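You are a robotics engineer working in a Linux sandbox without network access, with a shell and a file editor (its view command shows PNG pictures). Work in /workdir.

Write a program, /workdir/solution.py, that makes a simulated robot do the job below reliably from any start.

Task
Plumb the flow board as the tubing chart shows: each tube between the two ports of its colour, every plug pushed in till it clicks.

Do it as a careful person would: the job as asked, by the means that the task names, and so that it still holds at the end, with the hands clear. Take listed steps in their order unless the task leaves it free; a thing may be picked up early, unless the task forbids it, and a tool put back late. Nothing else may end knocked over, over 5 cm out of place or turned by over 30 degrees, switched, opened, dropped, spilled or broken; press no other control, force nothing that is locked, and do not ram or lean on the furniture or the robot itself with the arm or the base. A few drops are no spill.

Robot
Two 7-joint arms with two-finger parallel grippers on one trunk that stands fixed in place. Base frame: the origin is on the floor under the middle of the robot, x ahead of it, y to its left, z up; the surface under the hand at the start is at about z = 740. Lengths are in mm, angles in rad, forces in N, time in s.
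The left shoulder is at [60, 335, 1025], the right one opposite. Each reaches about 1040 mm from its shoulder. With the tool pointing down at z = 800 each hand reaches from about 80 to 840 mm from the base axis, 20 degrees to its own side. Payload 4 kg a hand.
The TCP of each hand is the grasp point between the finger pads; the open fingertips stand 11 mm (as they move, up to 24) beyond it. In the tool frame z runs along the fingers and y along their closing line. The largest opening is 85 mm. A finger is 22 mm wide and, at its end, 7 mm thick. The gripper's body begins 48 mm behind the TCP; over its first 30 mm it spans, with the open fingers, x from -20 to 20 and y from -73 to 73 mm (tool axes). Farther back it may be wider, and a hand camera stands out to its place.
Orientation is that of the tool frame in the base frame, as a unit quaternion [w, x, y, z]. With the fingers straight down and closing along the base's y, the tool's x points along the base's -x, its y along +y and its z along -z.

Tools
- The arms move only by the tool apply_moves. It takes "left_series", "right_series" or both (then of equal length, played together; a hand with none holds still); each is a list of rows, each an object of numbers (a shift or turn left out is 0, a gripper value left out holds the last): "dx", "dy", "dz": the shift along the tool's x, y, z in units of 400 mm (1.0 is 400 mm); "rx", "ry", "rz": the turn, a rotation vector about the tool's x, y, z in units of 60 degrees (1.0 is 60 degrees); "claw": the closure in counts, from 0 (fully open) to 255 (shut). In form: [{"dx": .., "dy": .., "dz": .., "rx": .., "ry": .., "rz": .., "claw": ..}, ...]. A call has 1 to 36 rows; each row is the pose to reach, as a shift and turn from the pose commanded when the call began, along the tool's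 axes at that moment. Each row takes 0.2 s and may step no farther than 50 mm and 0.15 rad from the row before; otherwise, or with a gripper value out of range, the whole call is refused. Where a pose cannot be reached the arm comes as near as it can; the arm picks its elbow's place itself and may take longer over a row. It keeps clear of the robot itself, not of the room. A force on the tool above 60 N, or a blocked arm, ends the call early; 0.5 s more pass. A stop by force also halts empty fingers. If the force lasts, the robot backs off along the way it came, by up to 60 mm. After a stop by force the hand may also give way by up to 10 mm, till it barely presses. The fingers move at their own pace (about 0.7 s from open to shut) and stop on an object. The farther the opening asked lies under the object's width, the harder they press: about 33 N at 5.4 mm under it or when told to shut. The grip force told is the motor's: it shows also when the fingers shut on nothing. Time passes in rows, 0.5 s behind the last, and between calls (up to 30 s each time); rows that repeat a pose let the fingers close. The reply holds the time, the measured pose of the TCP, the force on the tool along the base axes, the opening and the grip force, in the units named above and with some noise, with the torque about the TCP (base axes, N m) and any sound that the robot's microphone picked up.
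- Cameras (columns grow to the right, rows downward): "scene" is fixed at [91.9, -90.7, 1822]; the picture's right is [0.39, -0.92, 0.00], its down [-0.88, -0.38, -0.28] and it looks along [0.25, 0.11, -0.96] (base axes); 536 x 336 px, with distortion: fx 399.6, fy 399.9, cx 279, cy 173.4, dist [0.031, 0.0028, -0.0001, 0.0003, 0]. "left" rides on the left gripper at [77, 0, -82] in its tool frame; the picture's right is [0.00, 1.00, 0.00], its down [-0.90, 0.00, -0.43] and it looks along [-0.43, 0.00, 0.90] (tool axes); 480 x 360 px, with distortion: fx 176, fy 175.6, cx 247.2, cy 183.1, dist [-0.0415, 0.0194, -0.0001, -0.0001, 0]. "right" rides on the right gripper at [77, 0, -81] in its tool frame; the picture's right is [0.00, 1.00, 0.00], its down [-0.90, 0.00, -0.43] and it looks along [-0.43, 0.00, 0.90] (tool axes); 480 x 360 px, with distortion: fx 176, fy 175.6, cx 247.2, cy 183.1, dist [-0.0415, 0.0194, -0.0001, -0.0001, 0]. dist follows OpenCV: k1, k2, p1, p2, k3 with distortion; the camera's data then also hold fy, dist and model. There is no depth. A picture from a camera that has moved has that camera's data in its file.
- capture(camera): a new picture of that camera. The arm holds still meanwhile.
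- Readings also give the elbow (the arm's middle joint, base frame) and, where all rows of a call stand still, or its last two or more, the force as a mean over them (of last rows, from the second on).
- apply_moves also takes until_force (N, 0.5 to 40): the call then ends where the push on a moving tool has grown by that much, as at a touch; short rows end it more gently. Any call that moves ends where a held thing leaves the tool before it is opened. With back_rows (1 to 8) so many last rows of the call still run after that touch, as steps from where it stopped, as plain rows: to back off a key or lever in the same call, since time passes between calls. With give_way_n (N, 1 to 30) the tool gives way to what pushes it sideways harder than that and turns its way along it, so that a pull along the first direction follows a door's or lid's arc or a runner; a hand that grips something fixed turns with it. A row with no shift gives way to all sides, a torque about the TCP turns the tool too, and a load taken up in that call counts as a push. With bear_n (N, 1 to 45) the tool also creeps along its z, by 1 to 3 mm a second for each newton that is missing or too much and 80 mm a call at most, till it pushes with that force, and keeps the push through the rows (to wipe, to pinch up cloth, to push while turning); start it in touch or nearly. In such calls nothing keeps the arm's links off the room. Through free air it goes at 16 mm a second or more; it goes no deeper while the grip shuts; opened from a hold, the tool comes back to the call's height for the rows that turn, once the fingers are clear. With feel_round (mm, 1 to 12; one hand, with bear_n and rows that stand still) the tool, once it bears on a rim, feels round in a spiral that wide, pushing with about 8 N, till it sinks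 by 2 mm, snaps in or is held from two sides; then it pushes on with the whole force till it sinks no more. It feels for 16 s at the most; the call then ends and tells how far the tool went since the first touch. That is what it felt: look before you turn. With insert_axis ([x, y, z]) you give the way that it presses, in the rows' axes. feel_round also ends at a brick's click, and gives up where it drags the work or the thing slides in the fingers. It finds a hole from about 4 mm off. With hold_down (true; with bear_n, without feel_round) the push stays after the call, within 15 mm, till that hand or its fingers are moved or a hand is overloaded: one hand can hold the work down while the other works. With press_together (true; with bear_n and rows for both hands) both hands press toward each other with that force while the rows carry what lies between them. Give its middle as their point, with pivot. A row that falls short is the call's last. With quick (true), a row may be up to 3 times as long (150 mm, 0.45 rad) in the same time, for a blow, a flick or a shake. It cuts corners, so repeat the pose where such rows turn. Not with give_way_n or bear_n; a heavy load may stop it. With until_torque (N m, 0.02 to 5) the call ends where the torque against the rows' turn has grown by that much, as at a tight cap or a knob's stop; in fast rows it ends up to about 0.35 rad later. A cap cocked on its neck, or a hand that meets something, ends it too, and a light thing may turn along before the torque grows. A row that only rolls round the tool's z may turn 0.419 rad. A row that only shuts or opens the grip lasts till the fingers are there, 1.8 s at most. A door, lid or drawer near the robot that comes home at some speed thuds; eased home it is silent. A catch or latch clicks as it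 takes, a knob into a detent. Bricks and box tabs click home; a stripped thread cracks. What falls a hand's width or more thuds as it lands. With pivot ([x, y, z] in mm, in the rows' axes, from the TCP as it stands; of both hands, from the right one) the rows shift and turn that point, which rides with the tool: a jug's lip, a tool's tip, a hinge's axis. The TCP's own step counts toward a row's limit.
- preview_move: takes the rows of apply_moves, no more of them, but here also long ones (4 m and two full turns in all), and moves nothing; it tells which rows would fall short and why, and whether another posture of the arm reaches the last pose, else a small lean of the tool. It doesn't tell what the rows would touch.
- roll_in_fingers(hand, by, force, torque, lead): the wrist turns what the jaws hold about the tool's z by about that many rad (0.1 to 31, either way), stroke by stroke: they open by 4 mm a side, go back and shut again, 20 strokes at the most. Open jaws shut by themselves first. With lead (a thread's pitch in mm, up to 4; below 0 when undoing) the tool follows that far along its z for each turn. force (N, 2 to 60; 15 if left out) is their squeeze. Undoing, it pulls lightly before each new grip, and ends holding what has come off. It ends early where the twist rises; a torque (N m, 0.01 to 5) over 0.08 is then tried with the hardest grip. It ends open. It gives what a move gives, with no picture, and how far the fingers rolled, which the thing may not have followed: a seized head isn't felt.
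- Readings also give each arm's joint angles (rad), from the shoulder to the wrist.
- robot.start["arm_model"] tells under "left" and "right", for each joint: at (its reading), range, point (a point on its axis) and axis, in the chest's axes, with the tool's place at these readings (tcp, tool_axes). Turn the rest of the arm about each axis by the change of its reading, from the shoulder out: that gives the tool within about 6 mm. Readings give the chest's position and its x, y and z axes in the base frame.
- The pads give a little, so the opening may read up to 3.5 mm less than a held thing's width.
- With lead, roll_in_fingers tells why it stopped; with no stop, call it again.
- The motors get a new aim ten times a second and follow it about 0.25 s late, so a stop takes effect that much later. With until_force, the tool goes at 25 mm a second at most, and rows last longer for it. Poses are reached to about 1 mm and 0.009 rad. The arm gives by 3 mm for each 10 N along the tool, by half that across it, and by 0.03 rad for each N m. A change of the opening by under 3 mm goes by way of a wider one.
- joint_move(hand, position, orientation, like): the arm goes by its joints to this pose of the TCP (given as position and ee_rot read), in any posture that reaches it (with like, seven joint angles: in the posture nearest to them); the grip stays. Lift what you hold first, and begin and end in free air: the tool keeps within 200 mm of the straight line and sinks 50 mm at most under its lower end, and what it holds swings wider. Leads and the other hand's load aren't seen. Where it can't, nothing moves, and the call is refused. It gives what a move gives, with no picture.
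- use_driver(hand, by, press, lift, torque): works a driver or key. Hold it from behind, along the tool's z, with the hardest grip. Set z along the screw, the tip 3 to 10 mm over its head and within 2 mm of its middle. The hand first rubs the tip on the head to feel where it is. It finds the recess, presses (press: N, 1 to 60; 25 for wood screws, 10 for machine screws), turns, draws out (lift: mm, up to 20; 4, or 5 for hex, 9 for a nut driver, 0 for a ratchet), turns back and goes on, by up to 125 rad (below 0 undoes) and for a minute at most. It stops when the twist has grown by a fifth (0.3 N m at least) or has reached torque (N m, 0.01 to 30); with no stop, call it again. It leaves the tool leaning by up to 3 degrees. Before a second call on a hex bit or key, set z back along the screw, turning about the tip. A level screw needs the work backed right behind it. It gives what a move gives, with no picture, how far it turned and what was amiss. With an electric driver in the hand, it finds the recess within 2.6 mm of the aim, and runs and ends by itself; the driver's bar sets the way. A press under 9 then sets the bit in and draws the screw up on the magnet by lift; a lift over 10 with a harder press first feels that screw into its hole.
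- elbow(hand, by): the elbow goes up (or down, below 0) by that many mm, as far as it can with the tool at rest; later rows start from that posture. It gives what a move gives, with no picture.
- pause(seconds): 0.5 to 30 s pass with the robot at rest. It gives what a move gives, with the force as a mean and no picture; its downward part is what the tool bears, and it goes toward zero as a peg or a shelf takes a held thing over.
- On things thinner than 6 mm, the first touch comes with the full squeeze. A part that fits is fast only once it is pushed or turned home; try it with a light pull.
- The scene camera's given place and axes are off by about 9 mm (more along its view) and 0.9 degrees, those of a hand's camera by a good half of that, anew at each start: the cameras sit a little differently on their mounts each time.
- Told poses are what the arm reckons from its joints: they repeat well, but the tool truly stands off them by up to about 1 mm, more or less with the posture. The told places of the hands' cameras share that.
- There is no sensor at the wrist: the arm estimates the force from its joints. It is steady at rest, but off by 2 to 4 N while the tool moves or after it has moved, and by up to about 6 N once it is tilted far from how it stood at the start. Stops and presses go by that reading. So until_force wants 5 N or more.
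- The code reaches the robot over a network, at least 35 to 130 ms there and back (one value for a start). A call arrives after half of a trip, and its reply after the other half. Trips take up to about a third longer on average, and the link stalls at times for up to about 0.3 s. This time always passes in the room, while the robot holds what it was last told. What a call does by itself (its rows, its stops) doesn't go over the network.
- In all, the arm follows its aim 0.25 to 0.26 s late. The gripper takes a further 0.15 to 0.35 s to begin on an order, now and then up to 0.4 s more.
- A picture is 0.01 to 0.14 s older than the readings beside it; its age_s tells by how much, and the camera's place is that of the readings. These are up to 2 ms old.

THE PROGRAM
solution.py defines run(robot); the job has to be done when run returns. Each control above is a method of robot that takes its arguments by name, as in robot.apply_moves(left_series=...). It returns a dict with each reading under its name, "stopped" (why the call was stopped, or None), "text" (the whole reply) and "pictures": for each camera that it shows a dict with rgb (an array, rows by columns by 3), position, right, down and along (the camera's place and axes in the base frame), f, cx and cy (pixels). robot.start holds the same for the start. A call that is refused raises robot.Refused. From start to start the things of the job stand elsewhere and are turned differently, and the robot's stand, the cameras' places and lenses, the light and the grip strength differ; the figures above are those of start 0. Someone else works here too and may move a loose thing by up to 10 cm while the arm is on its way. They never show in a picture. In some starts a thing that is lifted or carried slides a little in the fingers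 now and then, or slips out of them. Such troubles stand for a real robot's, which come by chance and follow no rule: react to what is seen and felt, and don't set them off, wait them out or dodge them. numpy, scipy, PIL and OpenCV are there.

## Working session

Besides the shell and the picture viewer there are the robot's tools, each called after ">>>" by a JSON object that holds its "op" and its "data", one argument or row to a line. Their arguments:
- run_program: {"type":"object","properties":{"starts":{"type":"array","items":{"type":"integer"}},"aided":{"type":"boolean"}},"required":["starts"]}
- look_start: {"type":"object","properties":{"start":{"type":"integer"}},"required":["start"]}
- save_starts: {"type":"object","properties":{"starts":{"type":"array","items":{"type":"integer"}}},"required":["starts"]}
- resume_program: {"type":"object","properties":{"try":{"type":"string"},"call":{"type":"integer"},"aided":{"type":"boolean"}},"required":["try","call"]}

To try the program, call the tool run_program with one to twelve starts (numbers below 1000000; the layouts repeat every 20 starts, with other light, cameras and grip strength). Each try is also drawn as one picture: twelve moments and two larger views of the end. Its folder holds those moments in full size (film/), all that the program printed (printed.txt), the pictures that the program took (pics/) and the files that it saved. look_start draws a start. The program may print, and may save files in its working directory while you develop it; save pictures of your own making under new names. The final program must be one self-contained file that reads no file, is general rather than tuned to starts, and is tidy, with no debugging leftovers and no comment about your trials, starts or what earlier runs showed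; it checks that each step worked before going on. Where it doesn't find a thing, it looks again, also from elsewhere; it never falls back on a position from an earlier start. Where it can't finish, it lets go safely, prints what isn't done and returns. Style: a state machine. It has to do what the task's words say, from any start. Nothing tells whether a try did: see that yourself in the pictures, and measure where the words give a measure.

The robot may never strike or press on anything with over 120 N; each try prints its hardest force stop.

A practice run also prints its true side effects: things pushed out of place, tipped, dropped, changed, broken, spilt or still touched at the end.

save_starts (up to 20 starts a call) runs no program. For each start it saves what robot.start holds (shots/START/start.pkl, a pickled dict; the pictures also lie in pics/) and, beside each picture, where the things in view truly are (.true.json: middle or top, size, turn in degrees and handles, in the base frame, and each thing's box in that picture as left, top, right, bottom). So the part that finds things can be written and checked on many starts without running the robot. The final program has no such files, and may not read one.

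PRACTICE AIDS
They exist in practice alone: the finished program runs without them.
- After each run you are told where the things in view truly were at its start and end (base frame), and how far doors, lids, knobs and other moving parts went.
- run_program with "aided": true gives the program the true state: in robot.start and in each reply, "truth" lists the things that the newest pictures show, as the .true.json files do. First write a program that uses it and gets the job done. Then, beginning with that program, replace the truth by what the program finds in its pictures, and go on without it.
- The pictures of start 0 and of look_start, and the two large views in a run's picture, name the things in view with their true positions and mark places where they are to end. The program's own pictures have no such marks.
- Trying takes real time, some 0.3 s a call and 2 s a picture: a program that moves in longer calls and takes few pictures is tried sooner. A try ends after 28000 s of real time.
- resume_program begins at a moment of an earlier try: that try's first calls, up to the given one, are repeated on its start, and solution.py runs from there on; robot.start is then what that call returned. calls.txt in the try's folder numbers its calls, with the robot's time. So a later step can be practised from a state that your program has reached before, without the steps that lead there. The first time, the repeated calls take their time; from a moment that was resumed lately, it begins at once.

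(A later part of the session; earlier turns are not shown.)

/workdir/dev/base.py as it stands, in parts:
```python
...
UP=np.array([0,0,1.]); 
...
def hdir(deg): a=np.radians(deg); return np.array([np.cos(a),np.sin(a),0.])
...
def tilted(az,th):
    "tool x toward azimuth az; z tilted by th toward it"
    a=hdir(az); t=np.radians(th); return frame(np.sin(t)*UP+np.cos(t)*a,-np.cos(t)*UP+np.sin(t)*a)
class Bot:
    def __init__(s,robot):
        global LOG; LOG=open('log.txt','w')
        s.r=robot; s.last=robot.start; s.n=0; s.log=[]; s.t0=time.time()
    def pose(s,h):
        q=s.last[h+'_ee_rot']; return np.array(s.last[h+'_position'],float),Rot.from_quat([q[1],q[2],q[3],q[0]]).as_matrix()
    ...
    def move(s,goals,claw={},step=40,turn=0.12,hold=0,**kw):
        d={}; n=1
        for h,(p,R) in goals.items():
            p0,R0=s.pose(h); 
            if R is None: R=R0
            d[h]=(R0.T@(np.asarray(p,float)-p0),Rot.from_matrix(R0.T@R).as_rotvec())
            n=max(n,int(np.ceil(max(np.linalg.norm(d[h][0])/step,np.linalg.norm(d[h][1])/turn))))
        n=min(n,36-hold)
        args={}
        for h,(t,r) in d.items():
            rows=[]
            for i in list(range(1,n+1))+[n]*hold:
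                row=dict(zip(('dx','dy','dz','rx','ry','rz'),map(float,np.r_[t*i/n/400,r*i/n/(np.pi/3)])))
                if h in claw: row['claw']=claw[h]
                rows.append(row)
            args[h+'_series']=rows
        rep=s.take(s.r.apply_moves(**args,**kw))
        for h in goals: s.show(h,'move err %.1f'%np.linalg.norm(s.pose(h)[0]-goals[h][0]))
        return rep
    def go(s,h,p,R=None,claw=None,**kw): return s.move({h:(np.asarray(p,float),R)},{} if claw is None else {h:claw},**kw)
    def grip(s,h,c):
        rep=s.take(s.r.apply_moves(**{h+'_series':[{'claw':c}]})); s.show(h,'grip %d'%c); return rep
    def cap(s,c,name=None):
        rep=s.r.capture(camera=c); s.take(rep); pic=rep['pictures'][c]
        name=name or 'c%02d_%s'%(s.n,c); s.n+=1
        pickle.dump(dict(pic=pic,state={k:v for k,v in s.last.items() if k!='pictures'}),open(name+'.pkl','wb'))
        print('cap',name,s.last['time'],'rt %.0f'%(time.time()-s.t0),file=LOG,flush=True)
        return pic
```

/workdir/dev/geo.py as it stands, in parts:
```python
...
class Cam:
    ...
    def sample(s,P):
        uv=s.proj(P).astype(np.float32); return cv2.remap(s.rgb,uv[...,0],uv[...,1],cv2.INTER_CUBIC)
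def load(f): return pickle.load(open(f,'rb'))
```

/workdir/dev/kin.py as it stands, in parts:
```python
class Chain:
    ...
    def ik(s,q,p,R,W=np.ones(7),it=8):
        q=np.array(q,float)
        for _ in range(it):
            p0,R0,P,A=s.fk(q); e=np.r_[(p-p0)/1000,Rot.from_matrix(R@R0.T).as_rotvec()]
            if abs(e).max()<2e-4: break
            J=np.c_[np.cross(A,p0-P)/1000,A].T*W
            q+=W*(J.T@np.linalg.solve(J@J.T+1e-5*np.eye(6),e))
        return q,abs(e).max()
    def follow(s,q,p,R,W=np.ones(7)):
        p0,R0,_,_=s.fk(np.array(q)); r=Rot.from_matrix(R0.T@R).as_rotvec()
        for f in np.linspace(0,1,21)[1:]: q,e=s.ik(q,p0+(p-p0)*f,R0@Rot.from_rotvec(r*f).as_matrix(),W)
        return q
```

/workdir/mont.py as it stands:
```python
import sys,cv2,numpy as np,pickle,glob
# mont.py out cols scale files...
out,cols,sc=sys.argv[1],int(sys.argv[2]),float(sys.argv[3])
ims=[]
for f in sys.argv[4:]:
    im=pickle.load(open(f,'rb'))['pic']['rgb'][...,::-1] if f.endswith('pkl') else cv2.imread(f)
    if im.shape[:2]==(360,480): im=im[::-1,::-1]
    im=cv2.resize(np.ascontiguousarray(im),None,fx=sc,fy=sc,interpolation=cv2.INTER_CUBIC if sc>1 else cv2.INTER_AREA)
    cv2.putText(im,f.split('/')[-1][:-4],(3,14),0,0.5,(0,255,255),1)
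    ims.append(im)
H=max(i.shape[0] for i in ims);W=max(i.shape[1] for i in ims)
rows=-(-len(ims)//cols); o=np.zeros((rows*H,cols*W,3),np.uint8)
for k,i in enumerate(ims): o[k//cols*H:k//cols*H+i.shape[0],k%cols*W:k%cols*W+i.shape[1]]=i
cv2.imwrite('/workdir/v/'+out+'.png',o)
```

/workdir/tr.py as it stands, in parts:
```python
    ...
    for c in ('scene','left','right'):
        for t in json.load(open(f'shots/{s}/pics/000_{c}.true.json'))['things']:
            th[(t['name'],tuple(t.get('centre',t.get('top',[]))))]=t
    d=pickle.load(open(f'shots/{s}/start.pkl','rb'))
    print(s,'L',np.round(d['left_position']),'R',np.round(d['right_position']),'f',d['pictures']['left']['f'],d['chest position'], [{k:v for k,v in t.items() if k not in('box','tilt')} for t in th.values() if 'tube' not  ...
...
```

View /workdir/v/a.png

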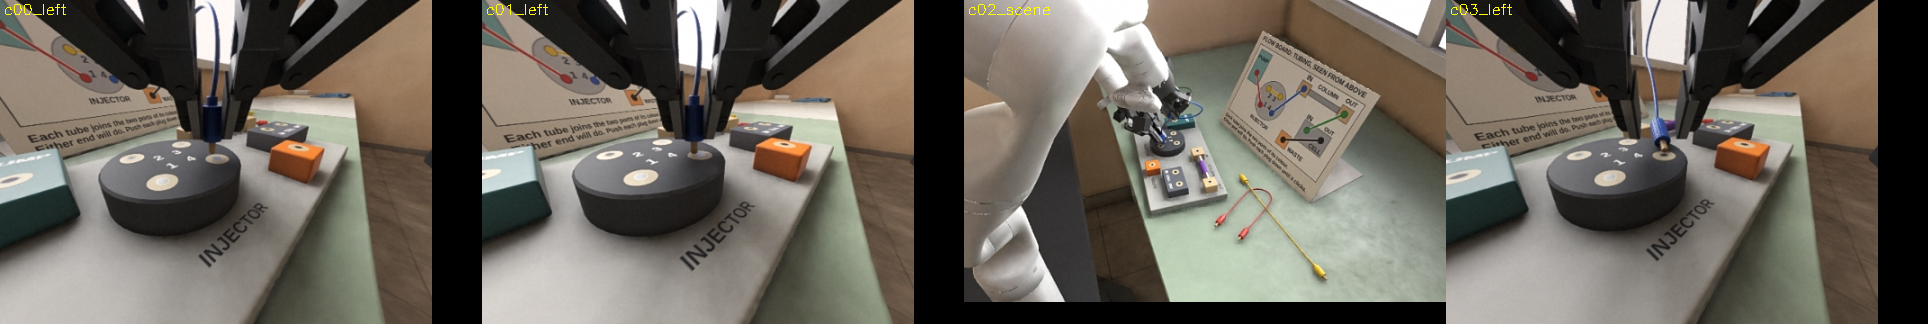

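```bash
cd /workdir; head -12 runs/006_start7/log.txt | cut -c1-170
python3 - <<'E'
s=open('dev/base.py').read()
s=s.replace("s.t0=time.time()\n","s.t0=time.time(); s.cmd={h:s.pose(h) for h in('left','right')}\n",1)
s=s.replace("p0,R0=s.pose(h); \n            if R is None: R=R0\n","p0,R0=s.cmd[h]\n            if R is None: R=R0\n            s.cmd[h]=(np.asarray(p,float),R)\n")
s=s.replace("        for h in goals: s.show","        if rep['stopped'] or 'bear_n' in kw:\n            for h in goals: s.cmd[h]=s.pose(h)\n        for h in goals: s.show")
open('dev/base.py','w').write(s)
E
cat > dev/e5.py <<'E'
def plugs(b,col):
    return [t for t in b.last['truth'] if t['name']==col+' tube plug']
def pp(b,col): print('   PLUGS',[(t['centre'],t['yaw'],t['tilt']) for t in plugs(b,col)])
B0=np.array([429,0,740.]); RB=Rot.from_rotvec([0,0,np.radians(-95.3)]).as_matrix()
def port(u,v): return B0+RB@[u+.42,v-.16,45]
def run(robot):
    b=Bot(robot)
    c=np.array([423,-29,874.3]); a=np.sin(.18)*hdir(136)-np.cos(.18)*UP
    p,R=b.pose('left'); tip=R.T@(c+20*a-p); ax=R.T@a; print(tip,ax); tip[1]=0; ax[1]=0
    th=-np.degrees(np.arctan2(ax[0],ax[2])); R=tilted(130,th)
    P=port(-31,-33); print('port',P,th)
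    def rep(tag):
        p1,R1=b.pose('left'); print(tag,b.last['time'],np.round(p1+R1@tip-P,1),np.round(Rot.from_matrix(R.T@R1).as_rotvec()*57.3,1),b.last['left_force'],[x for x in b.last['text'].split('\n') if not x.startswith(('left_','left joints','right_','chest','time'))]); pp(b,'blue')
    b.move({'left':(P+UP*15-R@tip,R),'right':([400,-120,1000],tilted(230,-30))}); rep('above')
    b.go('left',P+UP*3+[1.5,1.5,0]-R@tip,R,step=4); rep('near')
    b.go('left',b.cmd['left'][0],R,hold=2); rep('near')
    b.go('left',b.cmd['left'][0],R,hold=4,bear_n=12,feel_round=4,insert_axis=list(map(float,ax))); rep('feel')
    b.cap('left')
    for i in range(8):
        b.go('left',b.cmd['left'][0]-UP*1.2,None,hold=1); rep('push')
        if 'click' in b.last['text'] or b.last['left_force'][2]>35: break
    b.cap('left'); b.cap('scene')
    for i in range(8):
        b.go('left',b.cmd['left'][0]+UP*2,None,hold=1); rep('pull')
        if b.last['left_force'][2]<-6: break
    b.grip('left',180); b.go('left',b.pose('left')[0]+UP*60); b.cap('left'); pp(b,'blue')
    b.go('left',[380,150,950],tilted(150,-10)); b.cap('left'); b.cap('scene')
    b.go('right',[420,-120,850],tilted(230,-10)); b.cap('scene'); b.grip('right',150); b.go('right',[420,-250,1000]); b.cap('left'); b.cap('scene'); pp(b,'blue')
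E
cat dev/base.py dev/e5.py > solution.py
```

```text
move err 1.2 t 25.7 rt 5 left [388.2, 45.0, 831.3] F [0.9, -1.9, -0.4] w 14.0 g 32.0 q [0.627, 0.56, 0.065, 2.534, 0.358, -0.67, 3.061] stop None ["left joints allow a tu
move err 0.6 t 25.7 rt 5 right [400.2, -119.4, 1000.1] F [-1.2, 1.5, 1.4] w 13.7 g 32.3 q [-0.846, 0.641, -1.805, 2.149, 0.935, 0.771, 2.601] stop None ["left joints allo
move err 2.0 t 26.6 rt 6 left [390.9, 43.7, 826.0] F [-2.3, -1.9, -0.4] w 14.0 g 31.5 q [0.618, 0.583, 0.065, 2.527, 0.37, -0.686, 3.067] stop None ["left joints allow a 
move err 9.8 t 28.4 rt 8 left [391.8, 43.4, 824.9] F [-0.3, -1.3, -0.5] w 14.0 g 31.6 q [0.618, 0.588, 0.066, 2.524, 0.372, -0.689, 3.067] stop None ['left hand out of re
move err 1.7 t 29.3 rt 9 left [390.7, 43.9, 826.1] F [0.4, -1.0, -1.7] w 14.0 g 31.5 q [0.618, 0.583, 0.066, 2.527, 0.372, -0.688, 3.067] stop None ["left joints allow a 
move err 3.1 t 30.1 rt 9 left [390.7, 43.9, 826.0] F [0.6, -1.2, -1.6] w 14.0 g 32.0 q [0.618, 0.583, 0.066, 2.527, 0.372, -0.688, 3.067] stop None ['left hand out of rea
move err 6.8 t 31.9 rt 11 left [390.7, 43.6, 821.5] F [0.1, -1.2, 3.7] w 14.0 g 32.1 q [0.635, 0.6, 0.075, 2.531, 0.349, -0.709, 3.075] stop None ['left hand out of reach
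move err 2.2 t 32.8 rt 12 left [390.2, 45.0, 824.8] F [0.3, -1.6, -2.0] w 14.0 g 31.4 q [0.632, 0.586, 0.075, 2.534, 0.353, -0.698, 3.072] stop None ["left joints allow a
move err 3.6 t 33.6 rt 13 left [390.2, 44.9, 824.7] F [0.4, -1.6, -1.8] w 14.0 g 31.7 q [0.634, 0.588, 0.075, 2.534, 0.353, -0.698, 3.074] stop None ['left hand out of re
move err 5.6 t 35.4 rt 15 left [390.2, 45.0, 819.9] F [-0.8, -4.3, 3.2] w 14.0 g 31.7 q [0.616, 0.604, 0.072, 2.529, 0.377, -0.705, 3.07] stop None ['left hand out of rea
move err 6.4 t 36.2 rt 15 left [390.3, 45.0, 820.2] F [-0.7, -4.9, -0.2] w 14.0 g 31.7 q [0.616, 0.602, 0.07, 2.527, 0.379, -0.698, 3.068] stop None ['left hand out of re
move err 1.6 t 37.1 rt 16 left [391.8, 43.4, 826.0] F [-0.5, -1.1, -2.9] w 14.0 g 31.9 q [0.634, 0.585, 0.075, 2.529, 0.353, -0.695, 3.065] stop None ["left joints allow 
```

>>> {"op": "resume_program", "data": {
  "try": "runs/004_start7",
  "call": 26,
  "aided": true
}}

```text
start 7: the program ran to its end; ended at 74 s after 35 calls; force stops 0; side effects: none; picture: runs/007_start7/film.png
truly, at the start (base frame, mm): red tube middle [559.0, -226.0, 744.0]; red tube plug middle [463.0, -247.0, 747.0], turned 121.0 degrees; red tube plug middle [498.0, -303.0, 747.0], turned 125.0 degrees; yellow tube middle [591.0, -293.0, 743.0]; yellow tube plug middle [575.0, -136.0, 747.0], turned 93.0 degrees; yellow tube plug middle [607.0, -450.0, 747.0], turned -177.0 degrees; blue tube middle [489.0, -343.0, 742.0]; blue tube plug middle [391.0, -315.0, 747.0], turned 98.0 degrees; blue tube plug middle [404.0, -380.0, 747.0], turned 99.0 degrees; green tube middle [534.0, 354.0, 743.0]; green tube plug middle [446.0, 397.0, 747.0], turned 81.0 degrees; green tube plug middle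 [439.0, 332.0, 747.0], turned 82.0 degrees; black tube middle [438.0, 223.0, 743.0]; black tube plug middle [362.0, 285.0, 747.0], turned 69.0 degrees; black tube plug middle [341.0, 222.0, 747.0], turned 69.0 degrees; flow board middle [429.0, 0.0, 762.0], turned -95.0 degrees
truly, at the end (base frame, mm): red tube middle [559.0, -226.0, 744.0]; red tube plug middle [464.0, -246.0, 747.0], turned 122.0 degrees; red tube plug middle [498.0, -302.0, 747.0], turned 122.0 degrees; yellow tube middle [591.0, -293.0, 743.0]; yellow tube plug middle [575.0, -136.0, 747.0], turned 96.0 degrees; yellow tube plug middle [607.0, -450.0, 747.0], turned -178.0 degrees; blue tube middle [499.0, -75.0, 775.0]; blue tube plug middle [399.0, -17.0, 770.0], turned -134.0 degrees; blue tube plug middle [429.0, -119.0, 793.0], turned -103.0 degrees; green tube middle [534.0, 354.0, 743.0]; green tube plug middle [446.0, 397.0, 747.0], turned 81.0 degrees; green tube plug middle [439.0, 332.0, 747.0], turned 82.0 degrees; black tube middle [438.0, 223.0, 743.0]; black tube plug middle [362.0, 285.0, 747.0], turned 69.0 degrees; black tube plug middle [341.0, 222.0, 747.0], turned 69.0 degrees; flow board middle [429.0, 0.0, 762.0], turned -95.0 degrees
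7.8] [ 3.6 -1.   2.9] [0.5, -1.5, 1.3] []
   PLUGS [([399.0, 34.0, 797.0], 40.0, 2), ([404.0, -115.0, 983.0], -131.0, 60)]
push 48.1 [ 0.3  0.1 -7.8] [ 3.7 -0.9  3. ] [-0.7, 0.2, 4.7] []
   PLUGS [([399.0, 34.0, 797.0], 40.0, 2), ([404.0, -115.0, 983.0], -131.0, 60)]
push 49.0 [ 0.3  0.1 -7.7] [ 3.7 -1.1  3. ] [-1.1, 0.6, 7.2] []
   PLUGS [([399.0, 34.0, 797.0], 40.0, 2), ([404.0, -115.0, 983.0], -131.0, 60)]
push 50.0 [ 0.2  0.2 -9.2] [ 3.7 -1.1  2.9] [-1.1, 0.9, 7.9] ['heard: snap']
   PLUGS [([399.0, 34.0, 796.0], 40.0, 2), ([404.0, -115.0, 983.0], -131.0, 60)]
push 51.0 [ 0.3  0.1 -9.8] [ 3.6 -1.1  3. ] [-1.7, 1.5, 9.9] []
   PLUGS [([399.0, 34.0, 795.0], 40.0, 2), ([404.0, -115.0, 983.0], -131.0, 60)]
push 52.0 [ 0.2  0.  -9.8] [ 3.7 -1.3  3.1] [-2.1, 2.2, 12.2] []
   PLUGS [([399.0, 34.0, 795.0], 39.0, 2), ([404.0, -115.0, 983.0], -131.0, 60)]
push 53.0 [ 0.3 -0.  -9.9] [ 3.6 -1.4  3.1] [-2.9, 2.7, 14.5] []
   PLUGS [([399.0, 34.0, 795.0], 39.0, 1), ([404.0, -115.0, 983.0], -131.0, 60)]
push 54.0 [ 0.2 -0.  -9.9] [ 3.6 -1.4  3.1] [-3.6, 3.2, 16.5] []
   PLUGS [([399.0, 34.0, 795.0], 39.0, 1), ([404.0, -115.0, 983.0], -131.0, 60)]
pull 55.2 [ 0.2 -0.1 -9.9] [ 3.6 -1.4  3.1] [-2.8, 2.7, 14.6] []
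   PLUGS [([399.0, 34.0, 795.0], 39.0, 1), ([404.0, -115.0, 983.0], -131.0, 60)]
pull 56.2 [ 0.2 -0.1 -9.9] [ 3.6 -1.1  3. ] [-2.2, 1.7, 10.3] []
   PLUGS [([399.0, 34.0, 795.0], 39.0, 1), ([404.0, -115.0, 983.0], -131.0, 60)]
pull 57.2 [ 0.1 -0.  -9.9] [ 3.7 -0.9  3. ] [-1.7, 0.8, 5.9] []
   PLUGS [([399.0, 34.0, 795.0], 40.0, 1), ([404.0, -115.0, 983.0], -131.0, 60)]
pull 58.2 [ 0.1 -0.  -9.9] [ 3.6 -0.8  2.9] [-1.5, -0.2, 1.0] []
   PLUGS [([399.0, 34.0, 795.0], 40.0, 2), ([404.0, -115.0, 983.0], -131.0, 60)]
pull 59.9 [ 0.1 -0.1 -8.2] [ 3.5 -0.6  3. ] [0.1, -0.6, -2.8] []
   PLUGS [([399.0, 34.0, 797.0], 40.0, 2), ([404.0, -115.0, 983.0], -131.0, 60)]
pull 60.9 [ 0.3  0.  -6. ] [ 3.5 -0.6  3. ] [-0.5, 0.3, -2.9] []
   PLUGS [([400.0, 34.0, 799.0], 40.0, 2), ([404.0, -115.0, 983.0], -131.0, 60)]
pull 61.9 [ 0.4 -0.2 -0.4] [ 3.8 -1.   3. ] [-3.3, 0.4, -2.4] ['heard: pop']
   PLUGS [([400.0, 34.0, 805.0], 39.0, 1), ([404.0, -115.0, 983.0], -131.0, 60)]
pull 63.6 [ 0.4 -0.1 -1.7] [ 3.7 -0.8  3. ] [-1.2, -2.8, 0.8] []
   PLUGS [([399.0, 34.0, 803.0], 39.0, 1), ([404.0, -115.0, 983.0], -131.0, 60)]
   PLUGS [([411.0, 10.0, 795.0], 51.0, 71), ([404.0, -115.0, 983.0], -131.0, 60)]
   PLUGS [([399.0, -17.0, 770.0], -134.0, 78), ([429.0, -119.0, 793.0], -103.0, 86)]
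```

```bash
cd /workdir; R=$(ls -d runs/*|tail -1); head -10 $R/printed.txt | cut -c1-400; python3 mont.py a 4 0.9 $R/c*.pkl
```

```text
[12.66185052 -0.14960126 37.30512194] [ 0.65201855 -0.01981115  0.75794415]
port [398.80646157  33.51226995 785.        ] -40.703637773394135
above 25.0 [-0.7 -0.2 15.1] [-0.   0.1 -0.3] [-0.1, -2.1, -1.0] ["right joints allow a turn about the tool's z of: [6.283, -0.698]"]
   PLUGS [([399.0, 33.0, 820.0], 46.0, 1), ([404.0, -115.0, 983.0], -131.0, 60)]
near 26.5 [1.9 1.4 3.7] [-0.   0.2 -0.3] [-1.3, -3.4, -1.3] []
   PLUGS [([401.0, 35.0, 808.0], 46.0, 1), ([404.0, -115.0, 983.0], -131.0, 60)]
near 27.9 [1.9 1.3 3.9] [-0.   0.2 -0.3] [-1.2, -3.4, -1.3] []
   PLUGS [([401.0, 34.0, 809.0], 46.0, 1), ([404.0, -115.0, 983.0], -131.0, 60)]
feel 46.0 [ 0.3  0.2 -7.7] [ 3.5 -0.9  2.9] [0.5, -1.7, -0.9] ['left hand out of reach, approached as far as the arm can: row 5 (row 5: joint 4, 7 at its end (1 is at the shoulder); short by 0.0 mm and 0.0 rad)', 'the left tool went since the first touch: [-1.3, 1.6, -7.9]', 'stopped in row 5 (left hand): it sank and bears again, or is held from two sides; the commanded pose is now the measured on
   PLUGS [([399.0, 34.0, 797.0], 40.0, 2), ([404.0, -115.0, 983.0], -131.0, 60)]
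```

View /workdir/v/a.png

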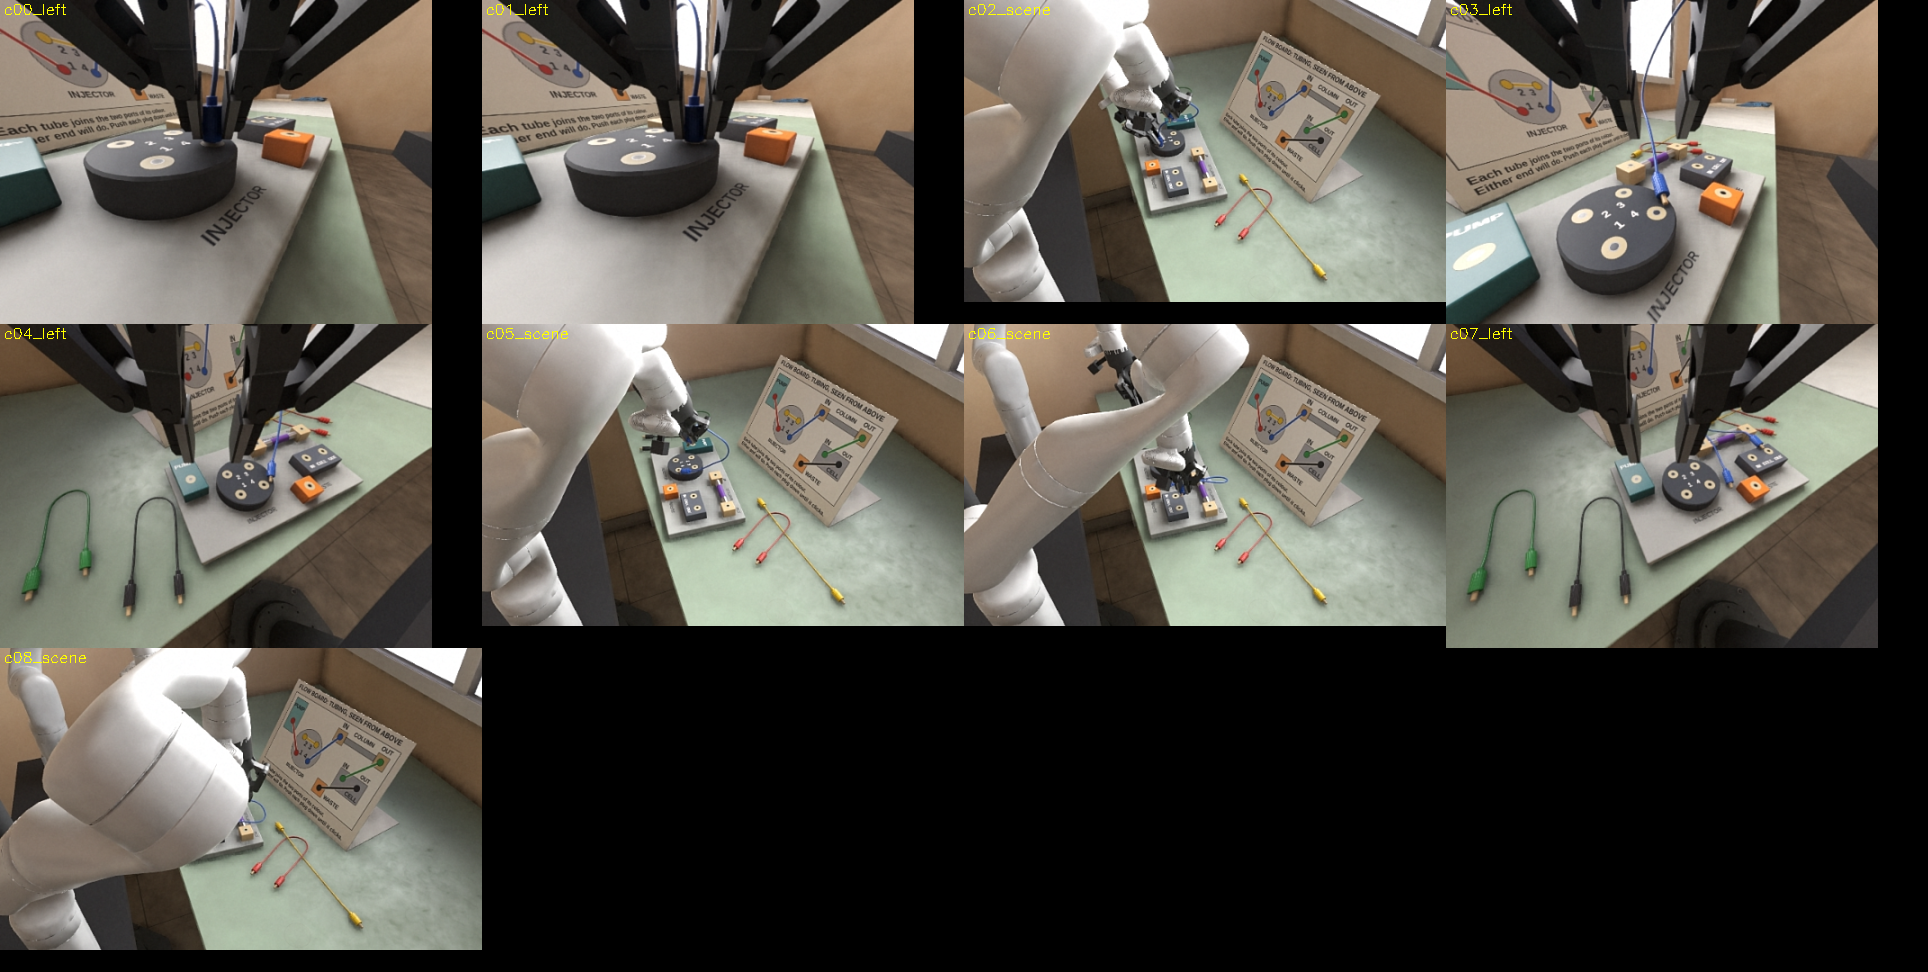

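```bash
cd /workdir; cat > t.py <<'E'
exec(open('dev/base.py').read()); exec(open('dev/kin.py').read())
np.set_printoptions(precision=2,suppress=True,linewidth=170)
st=pickle.load(open('shots/7/start.pkl','rb'))
W=np.array([1,1,0,1,1,1,1.])
for h,sg in(('left',1),('right',-1)):
    c=Chain(st,h)
    q0,e=c.ik([0,.5,0,1.5,0,1.1,0],np.array([450,sg*335,950.]),tilted(0,0),W,50); print(h,q0,e)
    for az in ((0,35,50,65) if h=='left' else (50,)):
      for zs,xs,ys in (((815,),(270,400,560),(-180,0,200)),((1130,),(330,420),(-50,50))):
        Q=[]
        for x in xs:
          for y in ys:
            for z in zs:
                p=np.array([x,sg*y,z*1.]); R=tilted(sg*az,-30); q=c.follow(q0,p,R,W); q,e=c.ik(q,p,R,W)
                if e>1e-3: print('  fail',p); continue
                Q.append(q)
        print(az,zs,np.min(Q,0),np.max(Q,0))
E
python3 t.py; cat > t2.py <<'E'
import sys,json; sys.path.insert(0,'dev')
from geo import *
out=[]
for s in (1,2,8,13,15,17):
    st=load(f'shots/{s}/start.pkl')
    t=[t for c in('scene','left','right') for t in json.load(open(f'shots/{s}/pics/000_{c}.true.json'))['things'] if t['name']=='tubing chart'][0]
    Rb=Rot.from_rotvec([0,0,np.radians(t['yaw'])]).as_matrix()
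    U,V=np.meshgrid(np.arange(-230,230,.5),np.arange(320,-20,-.5)); L=np.radians(62)
    P=np.r_[t['centre'][:2],740]+np.stack([U,-96.5+V*np.cos(L),V*np.sin(L)],-1)@Rb.T
    im=Cam(st['pictures']['scene']).sample(P)[...,::-1].copy()
    for a in range(-200,230,50): cv2.line(im,((a+230)*2,0),((a+230)*2,959),(0,0,255),1); cv2.putText(im,str(a),((a+230)*2,12),0,.5,(0,255,255))
    for a in range(0,320,50): cv2.line(im,(0,(320-a)*2),(1599,(320-a)*2),(0,0,255),1); cv2.putText(im,str(a),(0,(320-a)*2),0,.5,(0,255,255))
    out.append(im)
cv2.imwrite('v/a.png',np.hstack([out[0],out[3]]))
out=[]
for s in (0,3,5,7,12,14,15,16):
    st=load(f'shots/{s}/start.pkl')
    Y,X=np.meshgrid(np.arange(800,-100,-2.),np.arange(800,100,-2.))
    im=Cam(st['pictures']['left']).sample(np.stack([X,Y,0*X+740],-1))[...,::-1].copy()
    for a in range(0,800,100): cv2.line(im,((800-a)//2,0),((800-a)//2,959),(0,0,255),1); cv2.putText(im,str(a),((800-a)//2,12),0,.4,(0,255,255)); cv2.line(im,(0,(800-a)//2),(959,(800-a)//2),(0,0,255),1)
    out.append(im)
cv2.imwrite('v/b.png',np.vstack([np.hstack(out[:4]),np.hstack(out[4:])]))
E
python3 t2.py
```

```text
left [-0.02  0.3   0.    1.83  0.    1.01  0.02] 9.973290546133739e-05
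  fail [ 560. -180.  815.]
0 (815,) [ 0.19  0.63  0.   -0.04 -0.43  0.97 -0.79] [ 0.95  1.51  0.    2.05 -0.1   2.13 -0.18]
  fail [ 420.  -50. 1130.]
0 (1130,) [ 0.5   0.48  0.    0.67 -0.39  2.   -0.85] [ 0.73  0.72  0.    1.09 -0.3   2.2  -0.62]
  fail [ 560. -180.  815.]
35 (815,) [ 0.06  0.58  0.    0.83 -0.69  0.82 -1.1 ] [ 0.89  1.13  0.    2.21 -0.32  1.5  -0.32]
35 (1130,) [ 0.37  0.31  0.    0.79 -0.5   1.71 -1.27] [ 0.63  0.65  0.    1.35 -0.45  1.89 -1.06]
50 (815,) [ 0.02  0.55  0.    0.43 -0.88  0.7  -1.38] [ 0.9   1.31  0.    2.3  -0.41  1.49 -0.34]
50 (1130,) [ 0.34  0.22  0.    1.   -0.52  1.55 -1.46] [ 0.61  0.54  0.    1.47 -0.49  1.72 -1.24]
65 (815,) [-0.04  0.52  0.    0.8  -1.16  0.57 -1.49] [ 0.93  1.15  0.    2.41 -0.51  1.18 -0.32]
65 (1130,) [ 0.31  0.12  0.    1.18 -0.53  1.38 -1.67] [ 0.62  0.43  0.    1.59 -0.52  1.56 -1.42]
right [-0.02  0.3   0.    1.83 -0.    1.01  0.02] 9.999291474275652e-05
50 (815,) [ 0.02  0.55  0.    0.43 -0.88  0.7  -1.38] [ 0.9   1.31  0.    2.3  -0.41  1.49 -0.34]
50 (1130,) [ 0.34  0.22  0.    1.   -0.52  1.55 -1.46] [ 0.61  0.54  0.    1.47 -0.49  1.72 -1.24]
```

View /workdir/v/a.png

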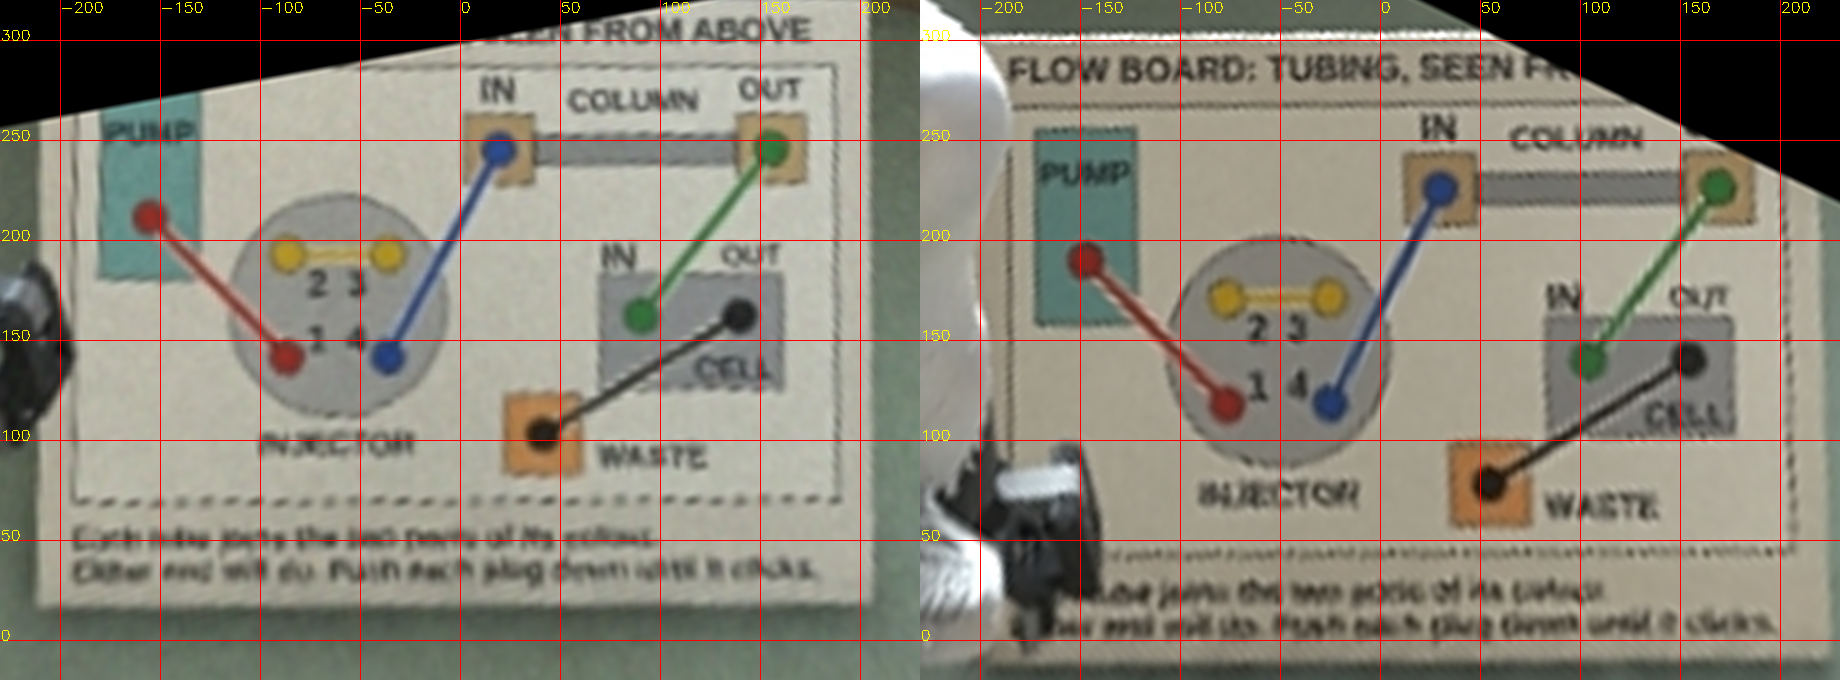

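View /workdir/v/b.png

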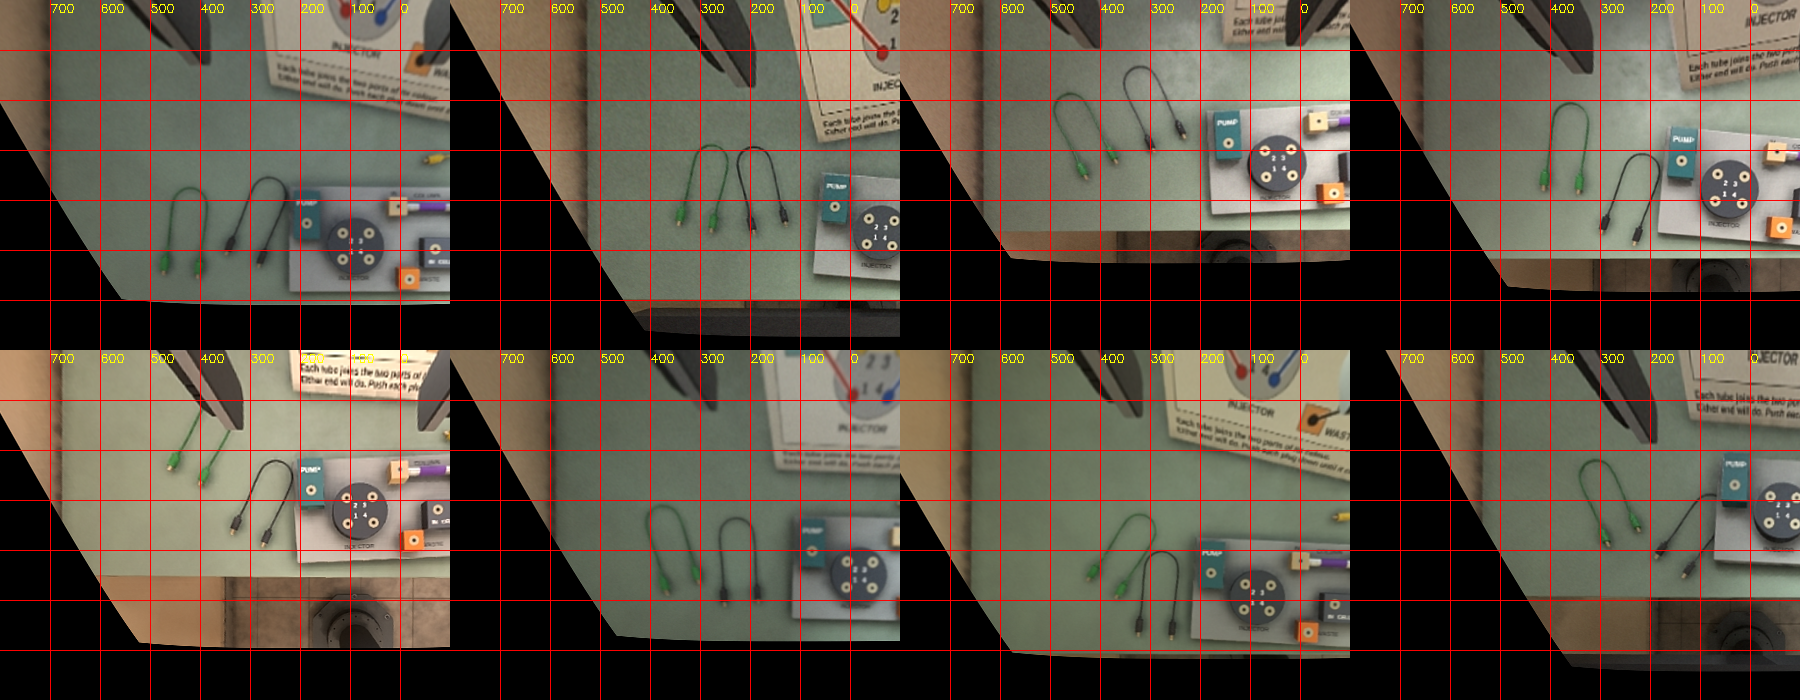

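>>> {"op": "save_starts", "data": {
  "starts": [20,21,22,23,24,25,26,27,28,29,30,31,32,33,34,35,36,37,38,39]
}}

```text
shots/20: start.pkl, pics/000_scene.true.json, pics/000_right.true.json, pics/000_left.true.json
shots/21: start.pkl, pics/000_scene.true.json, pics/000_right.true.json, pics/000_left.true.json
shots/22: start.pkl, pics/000_scene.true.json, pics/000_right.true.json, pics/000_left.true.json
shots/23: start.pkl, pics/000_scene.true.json, pics/000_right.true.json, pics/000_left.true.json
shots/24: start.pkl, pics/000_scene.true.json, pics/000_right.true.json, pics/000_left.true.json
shots/25: start.pkl, pics/000_scene.true.json, pics/000_right.true.json, pics/000_left.true.json
shots/26: start.pkl, pics/000_scene.true.json, pics/000_right.true.json, pics/000_left.true.json
shots/27: start.pkl, pics/000_scene.true.json, pics/000_right.true.json, pics/000_left.true.json
shots/28: start.pkl, pics/000_scene.true.json, pics/000_right.true.json, pics/000_left.true.json
shots/29: start.pkl, pics/000_scene.true.json, pics/000_right.true.json, pics/000_left.true.json
shots/30: start.pkl, pics/000_scene.true.json, pics/000_right.true.json, pics/000_left.true.json
shots/31: start.pkl, pics/000_scene.true.json, pics/000_right.true.json, pics/000_left.true.json
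shots/32: start.pkl, pics/000_scene.true.json, pics/000_right.true.json, pics/000_left.true.json
shots/33: start.pkl, pics/000_scene.true.json, pics/000_right.true.json, pics/000_left.true.json
shots/34: start.pkl, pics/000_scene.true.json, pics/000_right.true.json, pics/000_left.true.json
shots/35: start.pkl, pics/000_scene.true.json, pics/000_right.true.json, pics/000_left.true.json
shots/36: start.pkl, pics/000_scene.true.json, pics/000_right.true.json, pics/000_left.true.json
shots/37: start.pkl, pics/000_scene.true.json, pics/000_right.true.json, pics/000_left.true.json
shots/38: start.pkl, pics/000_scene.true.json, pics/000_right.true.json, pics/000_left.true.json
shots/39: start.pkl, pics/000_scene.true.json, pics/000_right.true.json, pics/000_left.true.json
```

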